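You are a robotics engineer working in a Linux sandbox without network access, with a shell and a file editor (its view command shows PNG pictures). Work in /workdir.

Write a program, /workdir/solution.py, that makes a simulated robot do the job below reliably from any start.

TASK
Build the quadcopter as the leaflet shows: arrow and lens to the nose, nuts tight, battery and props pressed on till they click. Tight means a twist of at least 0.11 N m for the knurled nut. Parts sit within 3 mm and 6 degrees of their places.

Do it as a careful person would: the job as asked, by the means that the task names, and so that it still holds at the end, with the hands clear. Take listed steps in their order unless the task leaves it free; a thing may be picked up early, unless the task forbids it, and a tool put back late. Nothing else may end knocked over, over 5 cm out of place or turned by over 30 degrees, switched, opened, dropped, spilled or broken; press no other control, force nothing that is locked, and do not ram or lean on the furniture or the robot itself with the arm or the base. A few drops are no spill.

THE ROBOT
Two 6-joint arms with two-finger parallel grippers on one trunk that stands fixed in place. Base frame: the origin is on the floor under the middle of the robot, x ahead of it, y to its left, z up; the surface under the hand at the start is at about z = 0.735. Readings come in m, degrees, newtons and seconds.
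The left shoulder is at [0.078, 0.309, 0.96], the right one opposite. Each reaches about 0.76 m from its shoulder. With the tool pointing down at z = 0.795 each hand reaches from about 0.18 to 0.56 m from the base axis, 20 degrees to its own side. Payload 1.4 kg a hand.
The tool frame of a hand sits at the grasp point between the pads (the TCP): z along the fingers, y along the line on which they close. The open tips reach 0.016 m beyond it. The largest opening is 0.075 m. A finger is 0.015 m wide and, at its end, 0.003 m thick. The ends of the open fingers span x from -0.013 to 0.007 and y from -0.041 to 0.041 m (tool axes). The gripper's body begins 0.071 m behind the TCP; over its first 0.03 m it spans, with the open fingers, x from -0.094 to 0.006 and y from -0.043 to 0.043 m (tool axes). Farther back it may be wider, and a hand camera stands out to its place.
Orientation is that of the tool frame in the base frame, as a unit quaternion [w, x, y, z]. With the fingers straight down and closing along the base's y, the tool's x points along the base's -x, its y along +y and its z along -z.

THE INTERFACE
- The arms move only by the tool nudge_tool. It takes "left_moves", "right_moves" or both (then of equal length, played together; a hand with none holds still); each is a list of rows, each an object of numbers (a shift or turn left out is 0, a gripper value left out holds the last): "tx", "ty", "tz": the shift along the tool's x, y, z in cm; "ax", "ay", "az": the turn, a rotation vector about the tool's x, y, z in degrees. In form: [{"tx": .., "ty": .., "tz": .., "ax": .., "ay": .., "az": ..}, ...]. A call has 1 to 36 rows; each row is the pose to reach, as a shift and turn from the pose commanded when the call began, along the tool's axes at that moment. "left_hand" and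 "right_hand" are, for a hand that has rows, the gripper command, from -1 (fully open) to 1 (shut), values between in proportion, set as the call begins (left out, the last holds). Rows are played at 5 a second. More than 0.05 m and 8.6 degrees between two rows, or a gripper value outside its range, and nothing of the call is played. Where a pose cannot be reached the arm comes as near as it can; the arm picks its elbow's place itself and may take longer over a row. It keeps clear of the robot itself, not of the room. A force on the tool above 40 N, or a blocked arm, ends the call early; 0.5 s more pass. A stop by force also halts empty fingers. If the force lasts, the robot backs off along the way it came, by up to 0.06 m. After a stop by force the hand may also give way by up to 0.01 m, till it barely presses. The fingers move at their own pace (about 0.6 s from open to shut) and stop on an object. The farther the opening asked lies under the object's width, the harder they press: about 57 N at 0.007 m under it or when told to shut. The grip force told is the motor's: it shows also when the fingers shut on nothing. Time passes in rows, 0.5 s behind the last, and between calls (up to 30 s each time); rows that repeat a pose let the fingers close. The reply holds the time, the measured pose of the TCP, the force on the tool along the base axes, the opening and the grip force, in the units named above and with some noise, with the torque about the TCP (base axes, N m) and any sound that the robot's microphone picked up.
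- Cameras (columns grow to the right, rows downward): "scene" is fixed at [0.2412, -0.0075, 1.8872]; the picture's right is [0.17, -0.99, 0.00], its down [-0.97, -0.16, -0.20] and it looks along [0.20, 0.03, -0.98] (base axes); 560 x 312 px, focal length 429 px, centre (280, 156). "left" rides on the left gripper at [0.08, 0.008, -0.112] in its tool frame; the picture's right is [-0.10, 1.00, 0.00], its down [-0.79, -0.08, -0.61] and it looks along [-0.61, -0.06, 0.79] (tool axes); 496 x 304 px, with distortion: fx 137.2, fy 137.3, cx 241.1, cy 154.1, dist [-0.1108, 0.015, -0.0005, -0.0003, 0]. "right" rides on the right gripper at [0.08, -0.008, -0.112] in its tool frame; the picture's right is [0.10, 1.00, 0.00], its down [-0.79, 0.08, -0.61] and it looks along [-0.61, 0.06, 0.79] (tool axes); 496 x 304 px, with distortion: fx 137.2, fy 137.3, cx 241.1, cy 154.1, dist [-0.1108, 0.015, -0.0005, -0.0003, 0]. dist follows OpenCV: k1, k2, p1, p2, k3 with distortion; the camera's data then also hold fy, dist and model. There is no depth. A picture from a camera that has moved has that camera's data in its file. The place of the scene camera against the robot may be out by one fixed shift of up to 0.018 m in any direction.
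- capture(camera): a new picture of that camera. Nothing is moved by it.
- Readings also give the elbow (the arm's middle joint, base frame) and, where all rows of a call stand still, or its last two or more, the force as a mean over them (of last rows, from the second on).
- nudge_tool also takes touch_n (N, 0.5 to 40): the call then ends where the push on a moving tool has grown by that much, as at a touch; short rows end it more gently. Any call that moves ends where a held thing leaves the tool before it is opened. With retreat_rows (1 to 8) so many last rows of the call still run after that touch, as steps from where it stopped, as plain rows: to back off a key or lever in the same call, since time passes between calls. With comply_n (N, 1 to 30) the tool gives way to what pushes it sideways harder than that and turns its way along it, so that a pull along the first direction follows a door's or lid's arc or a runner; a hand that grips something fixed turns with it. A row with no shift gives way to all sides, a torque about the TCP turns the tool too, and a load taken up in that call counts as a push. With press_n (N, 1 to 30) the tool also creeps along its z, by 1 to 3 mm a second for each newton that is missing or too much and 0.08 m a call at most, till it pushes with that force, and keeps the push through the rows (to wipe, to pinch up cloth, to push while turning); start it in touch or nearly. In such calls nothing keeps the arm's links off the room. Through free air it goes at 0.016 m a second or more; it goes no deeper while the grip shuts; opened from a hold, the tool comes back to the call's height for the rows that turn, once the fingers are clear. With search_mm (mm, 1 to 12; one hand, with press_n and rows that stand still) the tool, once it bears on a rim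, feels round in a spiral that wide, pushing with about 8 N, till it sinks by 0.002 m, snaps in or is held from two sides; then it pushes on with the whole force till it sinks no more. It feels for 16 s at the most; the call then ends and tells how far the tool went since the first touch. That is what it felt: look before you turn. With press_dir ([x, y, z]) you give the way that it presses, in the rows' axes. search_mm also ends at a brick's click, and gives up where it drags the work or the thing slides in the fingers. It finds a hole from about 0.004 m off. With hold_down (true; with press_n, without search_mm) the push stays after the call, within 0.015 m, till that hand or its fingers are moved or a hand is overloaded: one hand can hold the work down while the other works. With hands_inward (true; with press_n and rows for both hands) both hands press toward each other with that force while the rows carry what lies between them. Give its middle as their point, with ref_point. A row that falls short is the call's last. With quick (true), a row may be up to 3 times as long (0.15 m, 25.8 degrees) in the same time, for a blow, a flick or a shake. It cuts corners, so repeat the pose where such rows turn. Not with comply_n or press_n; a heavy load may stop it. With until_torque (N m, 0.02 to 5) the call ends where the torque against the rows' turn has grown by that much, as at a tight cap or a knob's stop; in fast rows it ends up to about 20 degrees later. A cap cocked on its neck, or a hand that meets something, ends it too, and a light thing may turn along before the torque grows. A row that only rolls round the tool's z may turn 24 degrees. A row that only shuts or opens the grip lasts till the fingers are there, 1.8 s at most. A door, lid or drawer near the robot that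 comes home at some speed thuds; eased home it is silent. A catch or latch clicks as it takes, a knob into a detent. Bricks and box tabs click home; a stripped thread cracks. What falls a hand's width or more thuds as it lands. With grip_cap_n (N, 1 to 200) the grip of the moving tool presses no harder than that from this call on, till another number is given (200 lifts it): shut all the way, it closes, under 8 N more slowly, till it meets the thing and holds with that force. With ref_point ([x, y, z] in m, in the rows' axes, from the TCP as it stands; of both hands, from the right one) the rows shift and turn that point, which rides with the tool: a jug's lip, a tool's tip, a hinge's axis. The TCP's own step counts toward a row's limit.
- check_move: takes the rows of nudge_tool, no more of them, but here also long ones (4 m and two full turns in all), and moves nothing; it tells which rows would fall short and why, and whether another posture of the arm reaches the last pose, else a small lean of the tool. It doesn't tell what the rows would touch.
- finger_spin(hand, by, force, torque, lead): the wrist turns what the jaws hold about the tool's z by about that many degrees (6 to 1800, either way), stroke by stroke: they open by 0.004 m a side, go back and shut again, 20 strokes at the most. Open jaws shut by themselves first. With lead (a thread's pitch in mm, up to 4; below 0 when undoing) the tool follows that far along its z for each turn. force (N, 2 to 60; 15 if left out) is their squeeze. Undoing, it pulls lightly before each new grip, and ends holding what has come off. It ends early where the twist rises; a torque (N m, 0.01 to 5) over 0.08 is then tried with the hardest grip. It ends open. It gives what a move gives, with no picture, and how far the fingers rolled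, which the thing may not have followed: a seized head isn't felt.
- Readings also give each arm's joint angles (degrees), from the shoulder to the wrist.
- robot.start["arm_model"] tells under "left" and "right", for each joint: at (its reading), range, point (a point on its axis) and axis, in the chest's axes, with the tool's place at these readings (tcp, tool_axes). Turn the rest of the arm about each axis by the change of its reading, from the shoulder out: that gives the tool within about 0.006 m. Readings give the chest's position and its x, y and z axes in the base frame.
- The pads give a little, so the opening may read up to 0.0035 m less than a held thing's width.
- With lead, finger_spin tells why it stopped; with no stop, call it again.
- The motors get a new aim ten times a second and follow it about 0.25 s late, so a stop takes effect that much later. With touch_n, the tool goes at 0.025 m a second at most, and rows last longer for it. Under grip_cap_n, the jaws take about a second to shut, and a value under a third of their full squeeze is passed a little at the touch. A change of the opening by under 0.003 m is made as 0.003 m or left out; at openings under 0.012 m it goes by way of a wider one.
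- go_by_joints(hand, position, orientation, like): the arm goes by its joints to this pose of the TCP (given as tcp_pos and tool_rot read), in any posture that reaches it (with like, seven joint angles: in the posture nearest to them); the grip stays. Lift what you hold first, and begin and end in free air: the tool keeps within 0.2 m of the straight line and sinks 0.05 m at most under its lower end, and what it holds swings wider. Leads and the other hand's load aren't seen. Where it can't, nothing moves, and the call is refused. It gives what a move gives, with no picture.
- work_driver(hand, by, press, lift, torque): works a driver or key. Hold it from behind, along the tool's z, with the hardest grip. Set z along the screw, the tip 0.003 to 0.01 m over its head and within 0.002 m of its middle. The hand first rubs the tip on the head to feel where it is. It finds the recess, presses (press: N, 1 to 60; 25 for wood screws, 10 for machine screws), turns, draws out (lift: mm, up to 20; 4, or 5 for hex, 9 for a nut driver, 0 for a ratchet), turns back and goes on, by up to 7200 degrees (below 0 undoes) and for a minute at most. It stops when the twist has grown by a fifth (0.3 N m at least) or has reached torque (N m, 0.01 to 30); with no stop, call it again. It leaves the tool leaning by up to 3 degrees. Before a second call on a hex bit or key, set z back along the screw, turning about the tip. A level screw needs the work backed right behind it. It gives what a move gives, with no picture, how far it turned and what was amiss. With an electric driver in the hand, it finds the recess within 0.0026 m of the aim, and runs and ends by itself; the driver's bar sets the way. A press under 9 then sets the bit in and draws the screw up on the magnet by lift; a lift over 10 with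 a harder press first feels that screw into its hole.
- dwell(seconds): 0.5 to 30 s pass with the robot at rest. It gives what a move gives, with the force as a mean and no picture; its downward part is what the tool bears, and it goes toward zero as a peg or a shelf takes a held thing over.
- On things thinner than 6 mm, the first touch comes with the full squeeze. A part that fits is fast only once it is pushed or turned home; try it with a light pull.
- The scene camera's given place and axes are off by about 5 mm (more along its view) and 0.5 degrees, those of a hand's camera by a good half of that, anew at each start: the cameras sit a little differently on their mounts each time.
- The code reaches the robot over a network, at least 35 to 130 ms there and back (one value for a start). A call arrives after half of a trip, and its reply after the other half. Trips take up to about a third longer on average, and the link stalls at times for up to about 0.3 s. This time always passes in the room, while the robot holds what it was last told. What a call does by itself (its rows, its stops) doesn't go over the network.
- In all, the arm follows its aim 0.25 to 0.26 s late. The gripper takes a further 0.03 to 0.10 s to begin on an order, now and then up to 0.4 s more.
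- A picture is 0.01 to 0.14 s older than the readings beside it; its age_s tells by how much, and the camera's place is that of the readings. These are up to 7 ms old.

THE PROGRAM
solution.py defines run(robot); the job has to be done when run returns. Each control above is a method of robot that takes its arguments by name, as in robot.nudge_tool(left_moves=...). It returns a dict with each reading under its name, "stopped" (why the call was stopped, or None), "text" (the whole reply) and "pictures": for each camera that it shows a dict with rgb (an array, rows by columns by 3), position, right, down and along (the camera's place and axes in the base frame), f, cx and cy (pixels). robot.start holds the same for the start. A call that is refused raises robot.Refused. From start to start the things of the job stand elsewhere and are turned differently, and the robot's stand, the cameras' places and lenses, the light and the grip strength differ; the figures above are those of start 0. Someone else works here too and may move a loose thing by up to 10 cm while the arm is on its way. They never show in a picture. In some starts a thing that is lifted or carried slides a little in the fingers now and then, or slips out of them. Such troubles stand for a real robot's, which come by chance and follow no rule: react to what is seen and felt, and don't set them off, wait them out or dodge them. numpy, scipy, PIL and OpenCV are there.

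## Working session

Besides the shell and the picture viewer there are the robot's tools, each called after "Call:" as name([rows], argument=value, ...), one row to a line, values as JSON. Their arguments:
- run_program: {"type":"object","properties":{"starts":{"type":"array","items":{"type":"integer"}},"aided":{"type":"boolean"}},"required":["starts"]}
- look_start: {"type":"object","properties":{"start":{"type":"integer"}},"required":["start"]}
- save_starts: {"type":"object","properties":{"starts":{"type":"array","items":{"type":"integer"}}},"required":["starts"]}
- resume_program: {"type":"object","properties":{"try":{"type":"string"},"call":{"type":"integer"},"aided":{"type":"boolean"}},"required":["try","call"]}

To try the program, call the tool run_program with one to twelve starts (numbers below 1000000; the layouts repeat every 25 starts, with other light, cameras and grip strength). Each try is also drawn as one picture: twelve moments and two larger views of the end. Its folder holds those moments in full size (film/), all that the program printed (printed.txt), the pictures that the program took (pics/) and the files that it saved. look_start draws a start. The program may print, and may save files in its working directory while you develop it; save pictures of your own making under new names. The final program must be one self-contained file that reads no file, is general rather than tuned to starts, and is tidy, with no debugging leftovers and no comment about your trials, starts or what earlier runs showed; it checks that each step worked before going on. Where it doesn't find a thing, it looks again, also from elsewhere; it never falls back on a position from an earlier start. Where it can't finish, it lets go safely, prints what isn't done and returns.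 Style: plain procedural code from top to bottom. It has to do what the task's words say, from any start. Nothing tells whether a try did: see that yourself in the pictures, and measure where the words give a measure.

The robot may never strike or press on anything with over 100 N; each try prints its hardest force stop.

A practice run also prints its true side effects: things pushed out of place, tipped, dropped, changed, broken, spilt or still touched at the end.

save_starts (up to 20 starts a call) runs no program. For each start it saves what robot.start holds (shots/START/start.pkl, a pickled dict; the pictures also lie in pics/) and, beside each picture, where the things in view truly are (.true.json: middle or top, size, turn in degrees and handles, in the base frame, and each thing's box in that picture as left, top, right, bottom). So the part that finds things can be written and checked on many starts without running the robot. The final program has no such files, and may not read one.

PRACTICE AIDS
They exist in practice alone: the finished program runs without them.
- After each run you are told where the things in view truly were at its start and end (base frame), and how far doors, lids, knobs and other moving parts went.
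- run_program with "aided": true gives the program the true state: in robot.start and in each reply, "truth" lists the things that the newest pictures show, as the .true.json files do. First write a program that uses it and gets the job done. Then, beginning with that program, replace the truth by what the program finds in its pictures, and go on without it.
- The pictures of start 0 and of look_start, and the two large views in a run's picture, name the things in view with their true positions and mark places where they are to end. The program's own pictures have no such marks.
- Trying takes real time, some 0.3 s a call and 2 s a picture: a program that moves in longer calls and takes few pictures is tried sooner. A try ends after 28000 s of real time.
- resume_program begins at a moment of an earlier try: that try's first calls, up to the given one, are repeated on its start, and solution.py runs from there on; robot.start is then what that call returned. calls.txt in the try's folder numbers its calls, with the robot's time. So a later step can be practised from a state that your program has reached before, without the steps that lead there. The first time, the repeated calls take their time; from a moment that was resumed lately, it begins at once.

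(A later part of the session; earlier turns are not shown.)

```bash
cd /workdir && cat src/m_skill.py
```

```text
# ---------------------------------------------------------------- taking and setting down

def above(hand, T, height):
    return risen(hand, readings_for(hand, T), height)


def descend(hand, T, start, end):
    """Goes over to the upright line through the tool pose T and down it, between two heights above T."""
    heights_passed = np.linspace(start, end, 2 + int(abs(start - end) / 0.006))
    first = 3 if tool_pose(hand)[2, 3] - T[2, 3] < start - 0.002 else 1
    return follow(hand, [above(hand, T, h) for h in np.r_[[start] * first, heights_passed[1:]]])


def turn_wrist(hand, step):
    """Turns some joints by small angles, each with a run-up from its higher side, and leaves the others at rest."""
    q, raising = ARMS[hand]['q'], np.where(joint_slopes(hand, ARMS[hand]['q'])[2] < 0, -1, 1)
    run_up = np.where(step != 0, step + 1.5 * raising, 0)
    return follow(hand, [q + run_up] * 2 + list(np.linspace(q + run_up, q + step, 4)[1:]))


def turn_shoulder(hand, rise, firmness=0.0):
    """Raises or lowers the hand by the shoulder alone, with that many degrees to spare against friction."""
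    q = ARMS[hand]['q']
    step = np.eye(6)[1] * (rise / joint_slopes(hand, q)[2, 1] - np.sign(rise) * firmness)
    return follow(hand, list(np.linspace(q, q + step, 3 + int(abs(step[1]) / 0.3))[1:]))


def joint_steps(hand, now, goal):
    """The turns of shoulder and wrist that bring a pose riding with the tool to the goal's place and heading.

    Also gives how many mm each of these turns makes up for.
    """
    J, rows, joints, step = slopes_at(hand, now[:3, 3]), [0, 1, 2, 5], [1, 3, 4, 5], np.zeros(6)
    step[joints] = np.linalg.solve(J[np.ix_(rows, joints)], twist_between(now, goal)[rows])
    return step, abs(step) * np.r_[0, 0, 0, np.linalg.norm(J[:2, 3:5], axis=0) / MM, 0.7]


def widest_gap(maps, T, width):
    """By how much more than a part's width the jaws can open at a tool pose."""
    shut = min(headroom(maps, T, width + 5 * MM, 1), 0)
    return next((mm for mm in (16, 12, 9, 7) if width + mm * MM <= OPEN
                 and headroom(maps, T, width + mm * MM, 2) > shut - 0.001), 5) * MM


def is_there(name, view):
    """Whether a close view shows the part as it is believed to lie; if it clearly lies otherwise, that is noted.

    Glare can hide much of a part, so less is asked of the view each time that the part had to be found again.
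    """
    thing = THINGS[name]
    kind, T = thing['kind'], thing['T']
    share = view['fits'].get(name, (0, 0, 0))[1]
    if share > 0.55 and T[2, 3] > 0.022 and lean(T) < 20:
        return True
    found = poses_at(name, carry(T, ANCHOR[kind][None])[0] * [1, 1, 0], [view], 0.012, heights([name]))
    mine = likeness(name, T, [view])[1]
    dbg('there?', view['fits'].get(name, (0,))[0], share, mine, [(s, lean(F), gap_between(F, T)) for s, F in found[:1]])
    if found and found[0][0] > max(mine + 0.06, 0.35):
        spread = WORLD['spread'].copy()
        note_lying(name, found[0][1])
        if take_in(view['hand'], view, [name], max(share - 0.1, 0.6))[1] >= max(share - 0.1, 0.6):
            return False
        thing['T'], WORLD['spread'] = T, spread
    thing['known'] = min(share, (share + mine) / 1.45) > 0.5 - 0.1 * thing.get('doubted', 0)
    thing['doubted'] = 0 if thing['known'] else thing.get('doubted', 0) + 1
    return thing['known']


def is_held(name):
    """Whether the jaws are still as wide as the part; if not, it is lost."""
    thing = THINGS[name]
    if thing['hand'] and ARMS[thing['hand']]['opening'] < min(thing['width'] - 0.0045, 0.01):
        dbg(name, 'is not between the fingers')
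        hand_over(name, None)
        thing['known'] = False
    return bool(thing['hand'])


def reach_down(hand, aim, height, to_ground=False):
    """Lowers open jaws from a height to a tool pose; tells whether nothing has held them up."""
    descend(hand, aim, height, -0.002 * to_ground)
    for _ in range(3):
        miss = twist_between(tool_pose(hand), aim)
        dbg('down', miss * TW, felt_force(hand), ARMS[hand]['q'])
        if np.hypot(*miss[:2]) < 0.003 and -0.0017 < miss[2] < 0.002:
            break
        descend(hand, shifted(aim, miss[:3] * 0.5), 0.008, -0.002 * to_ground)
    return tool_pose(hand)[2, 3] < aim[2, 3] + 0.0047


def grip(hand, width):
    """Shuts the jaws gently and then hard; tells whether they have come down to that width."""
    set_jaws(hand, 0, grip_cap_n=10)
    play(hand, [ARMS[hand]['command']] * 2, grip_cap_n=200, **{hand + '_hand': 1})
    if ARMS[hand]['opening'] > width + 0.0015:
        set_jaws(hand, 0)
    return ARMS[hand]['opening'] < width + 0.0015


def open_and_rise(hand, opening, rise):
    """Opens the jaws, but not so far that they wedge between other things, and goes straight up."""
    set_jaws(hand, opening)
    if ARMS[hand]['opening'] < opening - 0.0015:
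        dbg('the fingers are hemmed in')
        set_jaws(hand, ARMS[hand]['opening'] - 0.0008)
    follow(hand, rising(hand, ARMS[hand]['q'], rise, 8))


def take(name, move):
    """Takes a part with the planned grasp; tells whether it is held that way."""
    hand, grasp, skew, width = move['hand'], move['grasp'], move['skew'], skew_width(move['width'], move['skew'])
    thing, maps = THINGS[name], terrain([name])
    aim = skewed(thing['T'] @ grasp, skew)
    gap = widest_gap(maps, aim, width)
    if not travel(hand, above(hand, aim, 0.06), **{hand + '_hand': grip_value(width + gap)}):
        return False
    view = look(hand)
    if not is_there(name, view):
        return False
    descend(hand, skewed(thing['T'] @ grasp, skew), 0.055, 0.02)
    thing['wary'] = look(hand)['fits'][name][1] < 0.55 * view['fits'][name][1] and not thing.get('wary')
    if thing['wary']:
        return False
    aim = skewed(thing['T'] @ grasp, skew)
    if not (reach_down(hand, aim, 0.016, headroom(maps, aim, width, 1) < 0.0016) and grip(hand, move['width'])):
        dbg('the fingers have met something beside', name)
        open_and_rise(hand, width + gap, 0.04)
        thing.setdefault('failed', []).append((grasp, move['width']))
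        return False
    thing['T'] = aim @ inverse(grasp)
    loosen(thing['slot'], spreads(0, (0, 0, skew / 4)))
    hand_over(name, hand)
    thing.update({'width': move['width'], 'just taken': True})
    middle = carry(thing['T'] @ grasp, PAD[None])[0]
    loosen_about(name, PAD, spreads((.3, 3, .3), (1.5, .7, 1.5)))
    A = np.zeros((1, UNKNOWNS))
    A[0, thing['slot']:thing['slot'] + 6] = lever(thing['T'][:3, 3], middle)[1]
    learn(A, -middle[1:2], [0.0002])
    follow(hand, rising(hand, ARMS[hand]['q'], 0.035))
    if not is_held(name):
        thing.setdefault('failed', []).append((grasp, move['width']))
        return False
    share = look(hand)['fits'][name][1]
    dbg('lifted', WORLD['views'][-1]['fits'][name], ARMS[hand]['opening'] / MM, gap_between(inverse(thing['T']), grasp))
    return share > 0.5 and np.less(gap_between(inverse(thing['T']), grasp), 5).all()


def let_go(name, hand, rise=0.05):
    thing, gap = THINGS[name], widest_gap(terrain(), tool_pose(hand), THINGS[name]['width'])
    hand_over(name, None)
    loosen(thing['slot'], spreads(1, 1.5))
    open_and_rise(hand, thing['width'] + gap, rise)


def set_down(name, T):
    """Sets a held part down at a free place and notes how it has come to lie."""
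    thing = THINGS[name]
    hand, aim = thing['hand'], T @ inverse(thing['T'])
    if travel(hand, above(hand, aim, 0.025)) and is_held(name):
        descend(hand, aim, 0.022, -0.002)
        let_go(name, hand, 0.06)
        note_lying(name, rested(thing['kind'], thing['T'], heights([name])))
        loosen(thing['slot'], spreads((1.5, 1.5, 0), (0, 0, 3)))
        is_there(name, look(hand))


# ---------------------------------------------------------------- fitting a held part

# Where to try, in turn: along the camera's view, which is the least sure way, and across it.
TRIES = np.array([(0, 0), (-1.1, 0), (1.1, 0), (0, 0), (-.6, 1), (-.6, -1), (-2.3, 0), (2.3, 0), (.8, 1), (.8, -1)]) * MM
# Half the length and width of what first bears on the studs or the cradle (mm).
FEET = {**dict.fromkeys(KIT, (0, 0)), 'clamp': (STUD, STUD), 'deck': (STUD, STUD), 'driver': (POST, POST),
        'autopilot': (POST, POST), 'camera': (10, 10), 'battery': (14, 16)}


def pushing(slopes, force=-UP):
    """By how much the joints' commands must lead for a point with these slopes to push with a force, or 1 N down."""
    return np.degrees(force @ slopes[:3]) / STIFFNESS


def goal_of(name, mm=0.0):
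    """The pose in which a part is to end, or so far above it."""
    return shifted(seat_now(THINGS[name]['kind'], THINGS[name]['seat']), mm * MM * UP)


def height_over(name, goal):
    return place_of(name)[2, 3] - goal[2, 3]


def aim_at(name, top):
    """From just above, sets the wrist so that the shoulder alone will lower a held part through the pose top.

    Tells whether that could be done by small turns.
    """
    hand, lag = THINGS[name]['hand'], np.zeros(6)
    for i in range(8):
        step, worth = joint_steps(hand, place_of(name), top)
        if abs(step[3:]).max() > 7:
            break
        if height_over(name, top) < 0.0025:
            turn_shoulder(hand, 0.005 - height_over(name, top), 0.15 * i)
        elif worth.max() < 0.4 + 0.05 * i:
            break
        else:
            wanted, moving = ARMS[hand]['q'] + step, worth > 0.3
            turn_wrist(hand, (step + lag) * moving)
            lag += 0.4 * (wanted - ARMS[hand]['q']) * moving
    dbg('  tuned', i, worth[3:], twist_between(top, place_of(name)) * TW)
    return joint_steps(hand, place_of(name), top)[1].max() < 2.5


def is_in_line(name):
    """Whether a part is on the way that leads down into its seat."""
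    miss = twist_between(goal_of(name), place_of(name))
    return miss[2] < (SEATS[THINGS[name]['kind']][2] + 2) * MM and np.hypot(*miss[:2]) < 0.01


def slide_down(name, patience):
    """Lowers a part that has entered toward its seat, shaking it so many times at a place where it sticks."""
    hand, stuck = THINGS[name]['hand'], 0
    while stuck <= patience and is_held(name):
        goal = goal_of(name)
        height = height_over(name, goal)
        if height < (0.0018 if stuck else 0.001) or not is_in_line(name):
            return
        shake = spun((1, 0, 0), 90 * stuck)[:3, 3] * (stuck > 0)
        aim = goal @ pose(shake, turn(2, 1.5 * (-1) ** stuck * (stuck > 0))) @ inverse(THINGS[name]['T'])
        descend(hand, aim, height - 0.002, max(height - 0.012, -0.003) - 0.001 * stuck)
        dbg('   down', twist_between(goal, place_of(name)) * TW, felt_force(hand))
        stuck = 0 if height_over(name, goal) < height - 0.002 else stuck + 1


def note_blocked(name, top):
    """A held part that cannot be lowered lies with its lowest corner on what it should enter."""
    T, (x, y) = place_of(name), FEET[THINGS[name]['kind']]
    corner = min(carry(T, np.array([(*p, 0) for p in oblong(-x, x, -y, y)]) * MM), key=lambda p: p[2])
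    if abs(top[2, 3] - corner[2]) < 0.004:
        learn((lever(T[:3, 3], corner) @ thing_slopes(name))[2:3], [top[2, 3] - corner[2]], [0.0007])


def loosen_motor_arm(prop, degrees):
    """The motor arm that bears a prop's seat may have swung about its holes, and the prop too if it is on."""
    motor_arm = carrier_of(THINGS[prop]['kind'], THINGS[prop]['seat'])
    pivot = carry(THINGS[motor_arm]['T'], np.array([[-HOLE_PITCH / 4 * MM, 0, 0]]))[0]
    loosen_together([motor_arm] + [prop] * THINGS[prop]['placed'], pivot, spreads((.15, .15, 0), (0, 0, degrees)))


def hover_over(name, depth):
    """Brings a held part to just above where it enters its seat, with a look on the way; tells whether it is still held."""
    thing = THINGS[name]
    hand = thing['hand']
    if 'prop' in thing['kind']:
        jostle(0.3, 0.5)
        loosen_motor_arm(name, 1)
    if travel(hand, above(hand, goal_of(name, depth) @ inverse(thing['T']), 0.025)) and is_held(name):
        look(hand)
        dbg('over', WORLD['views'][-1]['fits'][name], WORLD['views'][-1]['fits']['board'], twist_between(goal_of(name, depth), place_of(name)) * TW, ARMS[hand]['q'])
        descend(hand, goal_of(name, depth) @ inverse(thing['T']), 0.022, 0.006)
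        return is_held(name)
    return False


def has_entered(name, top):
    """Whether a held part has sunk below the pose top, and not beside what it should enter."""
    miss = place_of(name)[:3, 3] - top[:3, 3]
    return miss[2] < -0.003 and np.hypot(*miss[:2]) < 0.0065


def rubbing_ways(name):
    """The level steps of a held part for a degree of the first joint, and for one of the wrist that lifts it."""
    J = slopes_at(THINGS[name]['hand'], place_of(name)[:3, 3])
    return J[:3, 0] * [1, 1, 0], J[:3, 3] * [1, 1, 0] * np.sign(J[2, 3])


def rub(name, top, middle):
    """Rubs a part that bears on a shaft from side to side of a middle, while the wrist swings it on, till it sinks."""
    hand = THINGS[name]['hand']
    arm, J, (across, onward) = ARMS[hand], slopes_at(hand, top[:3, 3]), rubbing_ways(name)
    lead, degree = SLACK + 2 * pushing(J), np.linalg.norm(across)
    command, drag = arm['q'] + lead, 0.4
    centre = arm['q'][0] - (place_of(name)[:3, 3] - middle) @ across / degree ** 2
    for i in range(22):
        side, ahead = (-1) ** i, (place_of(name) - top)[:3, 3] @ unit(onward)
        if height_over(name, top) < -0.003 or ahead > 0.004 or not is_held(name):
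            break
        command[0] = centre + side * (0.0042 / degree + drag)
        command[1] = arm['q'][1] + lead[1] + friction_band(hand, arm['q'])[1]
        command[3] += 0.22 * np.sign(J[2, 3])
        play(hand, [(arm['command'] + command) / 2] + [command.copy()] * 2)
        reached = side * (place_of(name)[:3, 3] - middle) @ across / degree
        drag = np.clip(drag + 0.6 * (0.0042 - reached) / degree, 0.15, 1.3)
        dbg('    rub', reached / MM * side, (place_of(name) - top)[:3, 3] @ unit(onward) / MM, height_over(name, top) / MM, drag, felt_force(hand))
    play(hand, [arm['q'] + SLACK] * 2)


def insert(name):
    """Brings a held part over its seat and into it, trying round about if need be; tells whether it has entered."""
    hand, kind, astray = THINGS[name]['hand'], THINGS[name]['kind'], True
    for i, offset in enumerate(TRIES):
        if astray and not hover_over(name, SEATS[kind][2]):
            return False
        view, top = look(hand), goal_of(name, SEATS[kind][2])
        dbg(' seen', view['fits'][name], view['fits']['board'], offset)
        aim = shifted(top, turn(2, heading(top[:3, 3] - view['T'][:3, 3]))[:, :2] @ offset)
        astray = not aim_at(name, shifted(aim, -0.003 * unit(rubbing_ways(name)[1])) if 'prop' in kind and i else aim)
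        if astray:
            set_command(hand)
            continue
        for firmness in (0.3, 0.8):
            if is_held(name) and height_over(name, top) > -0.003:
                turn_shoulder(hand, -height_over(name, top) - 0.005, firmness)
                dbg('  dipped', twist_between(top, place_of(name)) * TW, felt_force(hand))
        if is_held(name) and height_over(name, top) > 0.005:
            dbg('something else is in the way')
            return False
        if is_held(name) and height_over(name, top) > -0.003:
            note_blocked(name, top)
            if 'prop' in kind:
                rub(name, goal_of(name, SEATS[kind][2]), aim[:3, 3])
        if not is_held(name) or has_entered(name, top):
            return is_held(name)
        turn_shoulder(hand, 0.005 - height_over(name, top), 0.1)
        astray = 'prop' in kind or lean(inverse(top) @ place_of(name)) > 2.2
    return False
```

```bash
cd /workdir && cat src/l_plan.py src/c_parts.py
```

```text
# ---------------------------------------------------------------- planning how to take a part and where to put it

def spun(p, degrees):
    return pose(R=turn(2, degrees)) @ pose(np.array(p) * MM)


def placed(p, degrees=0):
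    return pose(np.array(p) * MM, turn(2, degrees))


def circuit_holds(width):
    return [(spun((x, 0, 3.6), a), width, (30, -3, 4), abs(x) / 100 + (abs(x) > 12))
            for x in (-15, -12, -6, 0, 6, 12, 15) for a in (0, 90)]


# Ways to hold each kind: the middle between the pads (they close along its y), the width there, how far from that
# middle the fingertips may go sideways, down and up (mm), and a cost.
PROP_HOLDS = ([(placed((0, 0, 8.5), a), 14.4, (6.6, -7, 10), abs(a) / 200) for a in range(-45, 46, 15)]
              + [(placed((0, 0, 11), a), 14.4, (6.6, low, 8), cost) for a in range(60, 121, 15)
                 for low, cost in ((-3.4, .4), (-2, 1.5))]
              + [(placed((0, 0, 4), a), 14.4, (6.6, -3, 2.5), 1.5) for a in (-30, 0, 30)]
              + [(pose((0, 0, 10 * MM), turn(0, 90)), 20, (30, -6.6, 6.6), 1)])
HOLDS = {
    'arm': [(placed((x, 0, 2.5)), 16, (30, -2, 2.5), abs(x - 25) / 100) for x in (-18, -3, 12, 25, 40, 55)]
    + [(placed((ARM_LENGTH, 0, z), a), 28, (13, low, 14), cost) for a in range(0, 180, 15)
       for z, low, cost in ((16, -8.5, 2.5), (19.5, -8, 4))],
    'clamp': [(spun((x, 0, 1.5), a), width, (30, low, 2), cost + (low > -2) * .2) for low in (-1, -3.5)
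              for x, width, cost, turns in [(36, 13.4, .3, range(45, 360, 90))] + [(x, 46, 0, (0, 90)) for x in (-8, 0, 8)]
              for a in turns],
    'driver': circuit_holds(44),
    'camera': [(placed((0, 0, 15.5)), 20, (12, -7, 7), 0), (placed((-5.5, 0, 15.5), 90), 31, (9, -7, 7), .5)],
    'autopilot': circuit_holds(41),
    'deck': [(placed((x, 0, 27.5)), 44, (30, -9, 9), abs(x) / 100) for x in (-6, 0, 6)]
    + [(placed((0, y, 34), 90), 27.8, (9, -4.3, 9), 2) for y in (-17.9, 17.9)]
    + [(placed((x, y, 27.5), 90), 19, (7, -9, 9), 6) for x in (-29, 29) for y in (-34, 34)],
    'nut': [(placed((0, 0, z), a), 16.5, (7.6, low, 11 - z), cost) for a in range(0, 180, 15)
            for z, low, cost in ((7.5, -6, 0), (9, -3, 1))]
    + [(pose((0, 0, 6 * MM), turn(0, 90)), 12, (7, -7, 7), 1)],
    'battery': [(placed((x, 0, 20)), 32, (30, -8, 7), (x / 25) ** 2) for x in (-27, -18, -9, 0, 9, 18, 27)],
    'green prop': PROP_HOLDS, 'orange prop': PROP_HOLDS}
# Where each kind belongs, by what steps it may be turned there, and how high above that it is still free (mm).
SEATS = {
    'arm': ([spun((STUD * 2 ** .5, 0, 3), a) for a in (45, -45, 135, -135)], 360, STUD_TOP - 3),
    'clamp': ([placed((0, 0, 8))], 90, STUD_TOP - 8),
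    'driver': ([placed((0, 0, 11))], 90, POST_TOP - 11),
    'camera': ([placed((-59, 0, 3))], 360, 6.3),
    'autopilot': ([placed((0, 0, 19))], 360, POST_TOP - 19),
    'deck': ([placed((0, 0, 11))], 360, STUD_TOP - 11),
    'nut': ([spun((STUD, STUD, 40), a) for a in (0, -90, 90, 180)], 15, STUD_TOP - 40),
    'battery': ([placed((0, 0, 40))], 180, 9),
    'green prop': ([spun((MOTOR * 2 ** .5, 0, 27.2), a) for a in (45, -135)], 15, SHAFT_TOP - 27.2),
    'orange prop': ([spun((MOTOR * 2 ** .5, 0, 27.2), a) for a in (-45, 135)], 15, SHAFT_TOP - 27.2)}
CARRIERS = {**dict.fromkeys(KIT, 'frame'), 'battery': 'deck', 'green prop': 'arm', 'orange prop': 'arm'}
CLIPPED = ('battery', 'green prop', 'orange prop')
TIP_CORNERS = np.array([[-4.5, 0, 16], [5.8, 0, 16]]) * MM
GRASPS = {}


def site_distances():
    """For each cell of the table: how many mm it lies from where the frame and the motor arms come to be."""
    free = np.ones(MAP_SIZE, np.uint8)
    for kind, T in [('frame', np.eye(4))] + [('arm', seat) for seat in SEATS['arm'][0]]:
        free[top_heights(SHAPES[kind], T)[0]] = 0
    return cv2.distanceTransform(free, cv2.DIST_L2, 5)


FROM_SITE = site_distances()


def grasps_for(kind):
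    """Tool poses in the part's frame at which the fingers meet it only with their pads; their widths and costs."""
    if kind not in GRASPS:
        found = []
        R = np.concatenate([turn(1, np.r_[-180:180:5, -62.5, 62.5]) @ turn(2, roll) @ DOWN for roll in (0, 180)])
        for middle, width, limits, cost in HOLDS[kind]:
            (sideways, low, high), ahead, p = np.array(limits) * MM, R[:, :, 2], -R @ PAD
            tips, way = carry(pose(p, R), TIP_CORNERS), np.sign(ahead[:, :1].round(2))
            p[:, 0] -= way[:, 0] * ((tips[..., 0] * way).max(1) - sideways).clip(0)
            p[:, 2] += np.where(ahead[:, 2] < 0.2, (low - tips[..., 2].min(1)).clip(0), (high - tips[..., 2].max(1)).clip(None, 0))
            G = middle @ pose(p, R)
            x, y, z = np.moveaxis(carry(inverse(G), SKIN[kind]) / MM, -1, 0)
            back, front, thick = (np.interp(z, FINGER_LEVELS, v) for v in FINGER_SIZES)
            beside = abs(y) - width / 2
            met = (x > back - 1) & (x < front + 1) & (z < 17) & ((beside > 0.9) & (beside < 6 + thick) | (z < -58))
            found += [(T, width * MM, cost) for T in G[~met.any(1)]]
        GRASPS[kind] = [np.array(column) for column in zip(*found)]
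    return GRASPS[kind]


def carrier_of(kind, seat):
    """The fitted part that bears a seat."""
    return min((name for name, thing in THINGS.items() if thing['placed'] and thing['kind'] == CARRIERS[kind]),
               key=lambda name: np.linalg.norm((THINGS[name]['seat'] - seat)[:2, 3]), default='frame')


def seat_now(kind, seat):
    """Where a seat of the leaflet is at present, since the frame has play in its jig."""
    carrier = THINGS[carrier_of(kind, seat)]
    return carrier['T'] @ inverse(carrier['seat']) @ seat


def free_seats(kind):
    """The poses in which one more part of a kind may end, and their costs: far ones first, props along their arms."""
    seats, step, _ = SEATS[kind]
    taken = [thing['seat'][:3, 3] for thing in THINGS.values() if thing['kind'] == kind and thing['placed']]
    options = [(seat, a) for seat in seats if not any(np.allclose(seat[:3, 3], p) for p in taken)
               for a in range(0, 360, step)]
    near = np.array([seat[0, 3] < max(other[0, 3] for other, _ in options) - 0.02 for seat, _ in options])
    costs = 0.3 * abs(np.sin(np.radians([a for _, a in options]))) * ('prop' in kind) + near * (0.4 if kind == 'nut' else 15)
    return [seat @ placed((0, 0, 0), a) for seat, a in options], costs


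def free_ground(maps):
    """Points of the board with nothing near them."""
    ground = np.mgrid[-0.19:0.15:0.02, -0.4:0.41:0.02, 0:1].reshape(3, -1).T
    return ground[height_at(maps[16], ground) == 0]


def free_spots(name, maps):
    """Level places on the board to set a part down; the poses in which it is let go, and which place each leads to."""
    kind, rng = THINGS[name]['kind'], np.random.default_rng(0)
    edge = cv2.dilate(((heights([name]) < 0) | (FROM_SITE < 24)).astype(np.uint8), np.ones((9, 9)))
    ground, upright = free_ground(maps), lean(place_of(name)) < 40
    rests, releases, leads_to = [], [], []
    for lying in LYING[kind][:1 if upright else 3]:
        poses = pose(ground[rng.integers(len(ground), size=4000)], turn(2, rng.uniform(0, 360, 4000))) @ lying
        points = carry(poses, SKIN[kind][::7])
        poses = poses[((height_at(maps[8], points) <= 0) & (height_at(edge, points) == 0)).all(1)]
        from_robot = abs(carry(inverse(WORLD['stand']), poses[:, :3, 3]) - [0.3, 0, 0])
        poses = poses[np.argsort(from_robot[:, 0] + 0.7 * from_robot[:, 1] + rng.uniform(0, 0.25, len(poses)))]
        poses = poses[:400 if upright else 130]
        for tip in (0,) if upright else (0, -14, 14, -26, 26):
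            tipped = poses @ pose(R=turn(0, tip))
            lowest = carry(tipped[:1], SKIN[kind])[..., 2].min(initial=1)
            releases += [(T, abs(tip) / 40) for T in shifted(tipped, -lowest * UP)]
            leads_to += range(len(rests), len(rests) + len(poses))
        rests += list(poses)
    return releases, leads_to, rests


def reach_costs(hand, tools, rise, care=0.3, push=0.0):
    """For tool poses: what it costs to work there and that much higher; endless where the arm cannot.

    A stretched elbow is unsteady and a slanted hand is weak, which counts as the work needs care or a push.
    """
    costs, slant = np.full(tools.shape[:-2], np.inf), 180 - lean(tools)
    camera = tools @ np.r_[0.082, 0, -0.114, 1]
    some = (slant < 63.5) & ((camera[..., 2] > 0.019) | (camera[..., 0] < -0.29)) & wrist_over_table(tools)
    q = readings_for(hand, tools[some])
    room, stretch = spare(q), np.clip((85 - q[:, 2]) / 50, 0, 1)
    room[room > 3] = np.minimum(room[room > 3], spare(readings_for(hand, shifted(tools[some][room > 3], rise * UP))))
    cost = (slant[some] / 60) ** 2 * (0.6 + push) + 3 / np.maximum(room, 3) + care * stretch ** 2
    costs[some] = np.where(room > 3, cost, np.inf)
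    return costs


def room_costs(maps, tools, widths, putting):
    """What it costs that the open hand comes close to other things, or would be held up some mm short by them."""
    costs = np.full(len(tools), np.inf)
    tight = 3 if putting else 1.2
    levels = [(1, 4, 3.5, 4), (1, 5, tight, 1.2), (2, 6, tight, .5), (2, 8, .6, .2), (4, 10, .6, 0)]
    for mm, gap, short, cost in [(1, 4, 9, 12), (1, 4, 6, 8)] * putting + levels:
        costs[headroom(maps, tools, widths + (min(gap, 5) if putting else gap) * MM, mm) > -short * MM] = cost
    return costs


def skewed(tools, degrees):
    """Tool poses turned about the upright line through their pads."""
    pads = carry(tools, PAD[None])[..., 0, :]
    return pose(pads, turn(2, degrees)) @ pose(-pads) @ tools


def skew_width(width, degrees):
    """The opening that a part needs when it lies askew between the fingers."""
    a = np.radians(abs(degrees))
    return np.minimum(width / np.cos(a) + 0.03 * np.tan(a), OPEN - 0.005)


def plan(name, aside=False, skew=0):
    """The first move of the cheapest way to get a part to a seat, setting it down between if need be or if told to.

    With a skew the jaws meet the part turned by so many degrees, and bring it round as they shut.
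    """
    kind, holder = THINGS[name]['kind'], THINGS[name]['hand']
    maps, (ideals, seat_costs) = terrain([name]), free_seats(kind)
    seats = np.array([seat_now(kind, seat) for seat in ideals])
    G, widths, own_costs = grasps_for(kind)
    for failed, width in THINGS[name].get('failed', []):
        others = inverse(failed) @ G
        alike = (np.linalg.norm(others[:, :3, 3], axis=1) < 0.012) & (others.trace(0, 1, 2) > 3.9)
        own_costs = own_costs + 1.5 * alike + 0.4 * (widths == width)
    if holder:
        G, widths = np.r_[G, [inverse(THINGS[name]['T'])]], np.r_[widths, THINGS[name]['width']]
        own_costs = np.r_[own_costs, 0]
    places, extras, leads_to = np.r_[[place_of(name)], seats], np.r_[np.inf, seat_costs], list(range(len(seats) + 1))
    rise, push = (SEATS[kind][2] + 8) * MM, 3.0 * (kind in CLIPPED)
    costs = np.array([np.r_[reach_costs(hand, places[:1, None] @ G, 0.02),
                            reach_costs(hand, seats[:, None] @ G, rise, 1.5, push)] for hand in SIDE])
    costs[:, 1:] += 4 * (abs(G[:, 1, 1]) < 0.6) * ('prop' in kind)
    for p, T in enumerate(places):
        some = np.nonzero(np.isfinite(costs[:, p]).any(0))[0]
        costs[:, p, some] += room_costs(maps, T @ G[some], widths[some], p > 0) + own_costs[some] * (1 if p else 0.3)
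    if skew:
        picks = skewed(places[0] @ G, skew)
        room = room_costs(terrain(), picks, skew_width(widths, skew), False)
        costs[:, 0] = [reach_costs(hand, picks, 0.02) + room + own_costs for hand in SIDE]
    if holder:
        costs[:, 0] = np.inf
        costs[list(SIDE).index(holder), 0, -1] = 0
    ends, checked, best = costs, len(places), None
    for steps in (1, 2, 3):
        if steps == 2:
            releases, rest_numbers, rests = free_spots(name, maps)
            if not rests:
                break
            leads_to += [len(places) + len(releases) + i for i in rest_numbers + list(range(len(rests)))]
            places = np.r_[places, [T for T, _ in releases], rests]
            extras = np.r_[extras, [cost for _, cost in releases], np.full(len(rests), np.inf)]
        useful = np.nonzero(np.isfinite(ends).any((0, 1)) | (steps == 3) & (np.arange(len(G)) % 2 == 0))[0]
        if not len(useful):
            continue
        costs, seen = np.zeros((2, len(places), len(useful)), np.float32), set()
        costs[:, :checked] = ends[..., useful]
        for some in np.array_split(np.arange(checked, len(places)), 100):
            costs[:, some] = [reach_costs(hand, places[some, None] @ G[useful], 0.02) + 0.3 * own_costs[useful]
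                              for hand in SIDE]
        for _ in range(150):
            moves, worth = cheapest_moves(costs, extras, 3 * (lean(places) > 40), np.array(leads_to), checked, steps, aside)
            visits = {(p, g) for _, g, *pair in moves for p in pair if p >= checked} - seen
            if not visits:
                break
            for p, _ in visits:
                some = np.nonzero(np.isfinite(costs[:, p]).any(0))[0]
                costs[:, p, some] += room_costs(maps, places[p] @ G[useful[some]], widths[useful[some]], False)
                seen |= {(p, g) for g in some}
        if moves and not visits and (best is None or worth < best['cost']):
            h, g, _, p = moves[0]
            best = {'cost': worth, 'hand': list(SIDE)[h], 'grasp': G[useful[g]], 'width': widths[useful[g]],
                    'to': places[p], 'seat': ideals[p - 1] if p < checked else None, 'steps': len(moves),
                    'skew': skew}
        if best and best['cost'] < steps + 1.9:
            break
    return best


def cheapest_moves(costs, extras, risks, leads_to, seat_count, steps, aside):
    """At most so many moves (hand, grasp, from, to) that lead from place 0 to a seat, and their whole cost.

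    The extras are the costs of putting a part at each place, the risks those of going from there straight to a seat.
    """
    is_seat, tables = np.arange(len(extras)) < seat_count, []
    still = np.where(is_seat, 0, np.inf)
    for step in range(steps):
        last = step == steps - 1
        onward = np.where(is_seat & (aside and last), np.inf, extras + still[leads_to]).astype(np.float32)
        seating, resting = (part.min(1, initial=np.inf) for part in np.split(costs + onward[:, None], [seat_count], 1))
        tables.append((onward, seating, resting))
        if not last:
            least = [(costs + putting[:, None]).min((0, 2)) for putting in (seating, resting)]
            still = np.where(is_seat, 0, 1 + np.minimum(least[0] + risks, least[1]))
    moves, p, worth = [], 0, None
    for onward, seating, resting in tables[::-1]:
        whole = 1 + costs[:, p] + np.minimum(seating + risks[p], resting)
        worth = worth or whole.min()
        if np.isfinite(worth) and not 0 < p < seat_count:
            h, g = np.unravel_index(whole.argmin(), whole.shape)
            moves.append((h, g, p, (costs[h, :, g] + onward + risks[p] * is_seat).argmin()))
            p = leads_to[moves[-1][3]]
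    return moves, worth
# ---------------------------------------------------------------- the kit, measured in mm

QUARTERS = [pose(R=turn(2, a)) for a in (0, 90, 180, 270)]
STUD, POST, MOTOR = 29, 15.25, 95
STUD_TOP, POST_TOP, SHAFT_TOP = 49.5, 30.5, 34
ARM_LENGTH, HOLE_PITCH = 93.35, 19.43


def bevelled(colour, x, y, height, c):
    wide = mirrored([(-x, y - c), (c - x, y), (x - c, y), (x, y - c)])
    narrow = mirrored([(c - x, y - c - .01), (c - x + .01, y - c), (x - c - .01, y - c), (x - c, y - c - .01)])
    return [loft(colour, narrow, 0, wide, c), slab(colour, wide, c, height - c),
            loft(colour, wide, height - c, narrow, height)]


def board_solids():
    """The project board; its frame has the origin under the quadcopter's middle, x to the tail and z up."""
    solids = [slab('mat', oblong(-213.3, 173.3, -448, 448), -1, 0),
              slab('wood', oblong(-213.3, 173.3, -448, 448), -12, -1)]
    solids += [rod('cork', MOTOR, MOTOR, 12.5, 0, 3, at=Q) for Q in QUARTERS]
    return solids + [slab('dark', oblong(x - 20, x + 20, 180, 220), 0, 5.5) for x in (-45, 40)]


def frame_solids():
    mast = pose((58.4, 0, 10.4), turn(1, 28))
    solids = [slab('dark', mirrored([(-44, 20), (-37, 37), (37, 37), (44, 18)]), 0, 3),
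              slab('dark', mirrored([(43.99, 18), (67, 11.7)]), 0, 3),
              slab('dark', mirrored([(-77, 11), (-70, 17), (-43.99, 20)]), 0, 3),
              slab('purple', oblong(53, 63.8, -6.7, 6.7), 3, 10.4),
              rod('dark', 0, 0, 1.5, 0, 31.7, at=mast), rod('red', 0, 0, 5.6, 31.7, 48.2, at=mast)]
    solids += [slab('grey', oblong(*tab), 0, 4.5) for tab in
               ((-15, 15, 37.6, 47.4), (-15, 15, -47.4, -37.6), (67.5, 76.7, -12, 12), (-86.7, -77.5, -12, 12))]
    for Q in QUARTERS:
        solids += [slab('purple', oblong(10.7, 12.8, -12.8, 12.8), 3, 9.3, pose((-59, 0, 0)) @ Q),
                   rod('silver', STUD, STUD, 2.4, 3, STUD_TOP, at=Q), rod('silver', POST, POST, 1.5, 3, POST_TOP, at=Q)]
    return solids


def arm_solids():
    return [slab('dark', mirrored([(-28.6, 5), (-25, 8), (71.6, 8)]), 0, 5),
            slab('dark', mirrored([(71.59, 8), (86.7, 14), (ARM_LENGTH, 14)]), 0, 5),
            rod('dark', ARM_LENGTH, 0, 14, 0, 9.6), rod('purple', ARM_LENGTH, 0, 13.8, 9.6, 23.3),
            rod('silver', ARM_LENGTH, 0, 2.5, 23.3, SHAFT_TOP - 3)]


def clamp_solids():
    solids = [slab('silver', oblong(-23, 23, -23, 23), 0, 3), rod('dark', 0, 0, 3.8, 3, 3.05)]
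    for Q in QUARTERS:
        solids += [slab('silver', [(13.5, 22.99), (22.99, 13.5), (35.5, 26), (35.5, 35.5), (26, 35.5)], 0, 3, Q),
                   rod('dark', STUD, STUD, 2.55, 3, 3.05, at=Q), rod('dark', POST, POST, 1.8, 3, 3.05, at=Q)]
    return solids


def circuit_solids(colour, half):
    return [slab(colour, oblong(-half, half, -half, half), 2.7, 4.5)] + [
        rod('white', POST, POST, 3.5, z0, z1, at=Q) for Q in QUARTERS for z0, z1 in ((0, 2.7), (4.5, 8))]


def deck_solids():
    solids = [slab('dark', mirrored(half), 26, 29) for half in (
        [(-16.01, 22), (16.01, 22)], [(-40, 19), (-36, 36), (-23, 36), (-16, 22)],
        [(16, 22), (23, 36), (36, 36), (44, 16)], [(-70, 13), (-39.99, 19)])]
    solids += [rod('purple', STUD, STUD, 5, 0, 26, at=Q) for Q in QUARTERS]
    for Q in QUARTERS[::2]:
        solids += [slab('purple', oblong(-13.9, 13.9, 16.8, 19), 29, 38, Q),
                   slab('purple', oblong(37, 39.3, -9.6, 9.6), 29, 33.8, Q)]
    return solids


def prop_solids(colour, pitch):
    return [rod('dark', 0, 0, 7.2, 0, 12.5), rod('dark', 0, 0, 7.2, 12.5, 17, 5.9), rod('dark', 0, 0, 5.9, 17, 20, 2.2)
            ] + [slab(colour, ring(0, 0, 1) * [31.3, 6.8], -.6, .6, Q @ pose((31.9, 0, 4.9), turn(0, pitch)))
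                 for Q in QUARTERS[::2]]


def finger_solids(opening):
    sections = [(16, -4.5, 5.8, .6, 3.2), (0, -13.5, 7.4, -.6, 4.4), (-20, -24, 10.6, -1.1, 6), (-40, -38, 8, .1, 17.5)]
    solids = [slab('hand', oblong(-94, 14, -55, 55), -150, -56)]
    for s in (1, -1):
        outlines = [(oblong(x0, x1, *sorted(s * (opening / MM / 2 + y) for y in ys)), z) for z, x0, x1, *ys in sections]
        solids += [loft('dark', *outlines[i + 1], *outlines[i]) for i in range(2)]
        solids += [loft('hand', *outlines[3], *outlines[2]), loft(
            'hand', oblong(-50, 10, *sorted(s * (opening / MM / 2 + y) for y in (0, 29))), -60, *outlines[3])]
    return solids


SHAPES = {kind: make_shape(solids) for kind, solids in {
    'board': board_solids(),
    'table': [slab('wood', oblong(-230, 400, -600, 600), -40, -12)],
    'frame': frame_solids(),
    'arm': arm_solids(),
    'clamp': clamp_solids(),
    'driver': circuit_solids('blue', 22) + [slab('dark', oblong(-10.7, 10.7, -10.7, 10.7), 4.5, 7.1)],
    'camera': bevelled('yellow', 10, 10, 23, 1.5) + [rod('dark', 0, 0, 5.8, 10, 21, at=pose((0, 0, 15), turn(1, -90)))],
    'autopilot': circuit_solids('red', 20.5) + [
        slab('dark', oblong(5.5, 14.3, -5.4, 5.4), 4.5, 6), slab('white', oblong(-2.01, 2.9, -3.1, 3.1), 4.5, 4.6),
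        slab('white', mirrored([(-12.4, .05), (-2, 8.3)]), 4.5, 4.6)],
    'deck': deck_solids(),
    'nut': [rod('brass', 0, 0, 8.25, 0, 11), rod('brass', 0, 0, 8.25, 11, 12, 7.25), rod('dark', 0, 0, 2.6, 12, 12.05)],
    'battery': bevelled('teal', 36, 16, 28, 3),
    'green prop': prop_solids('green', -17.7),
    'orange prop': prop_solids('orange', 17.7)}.items()}
```

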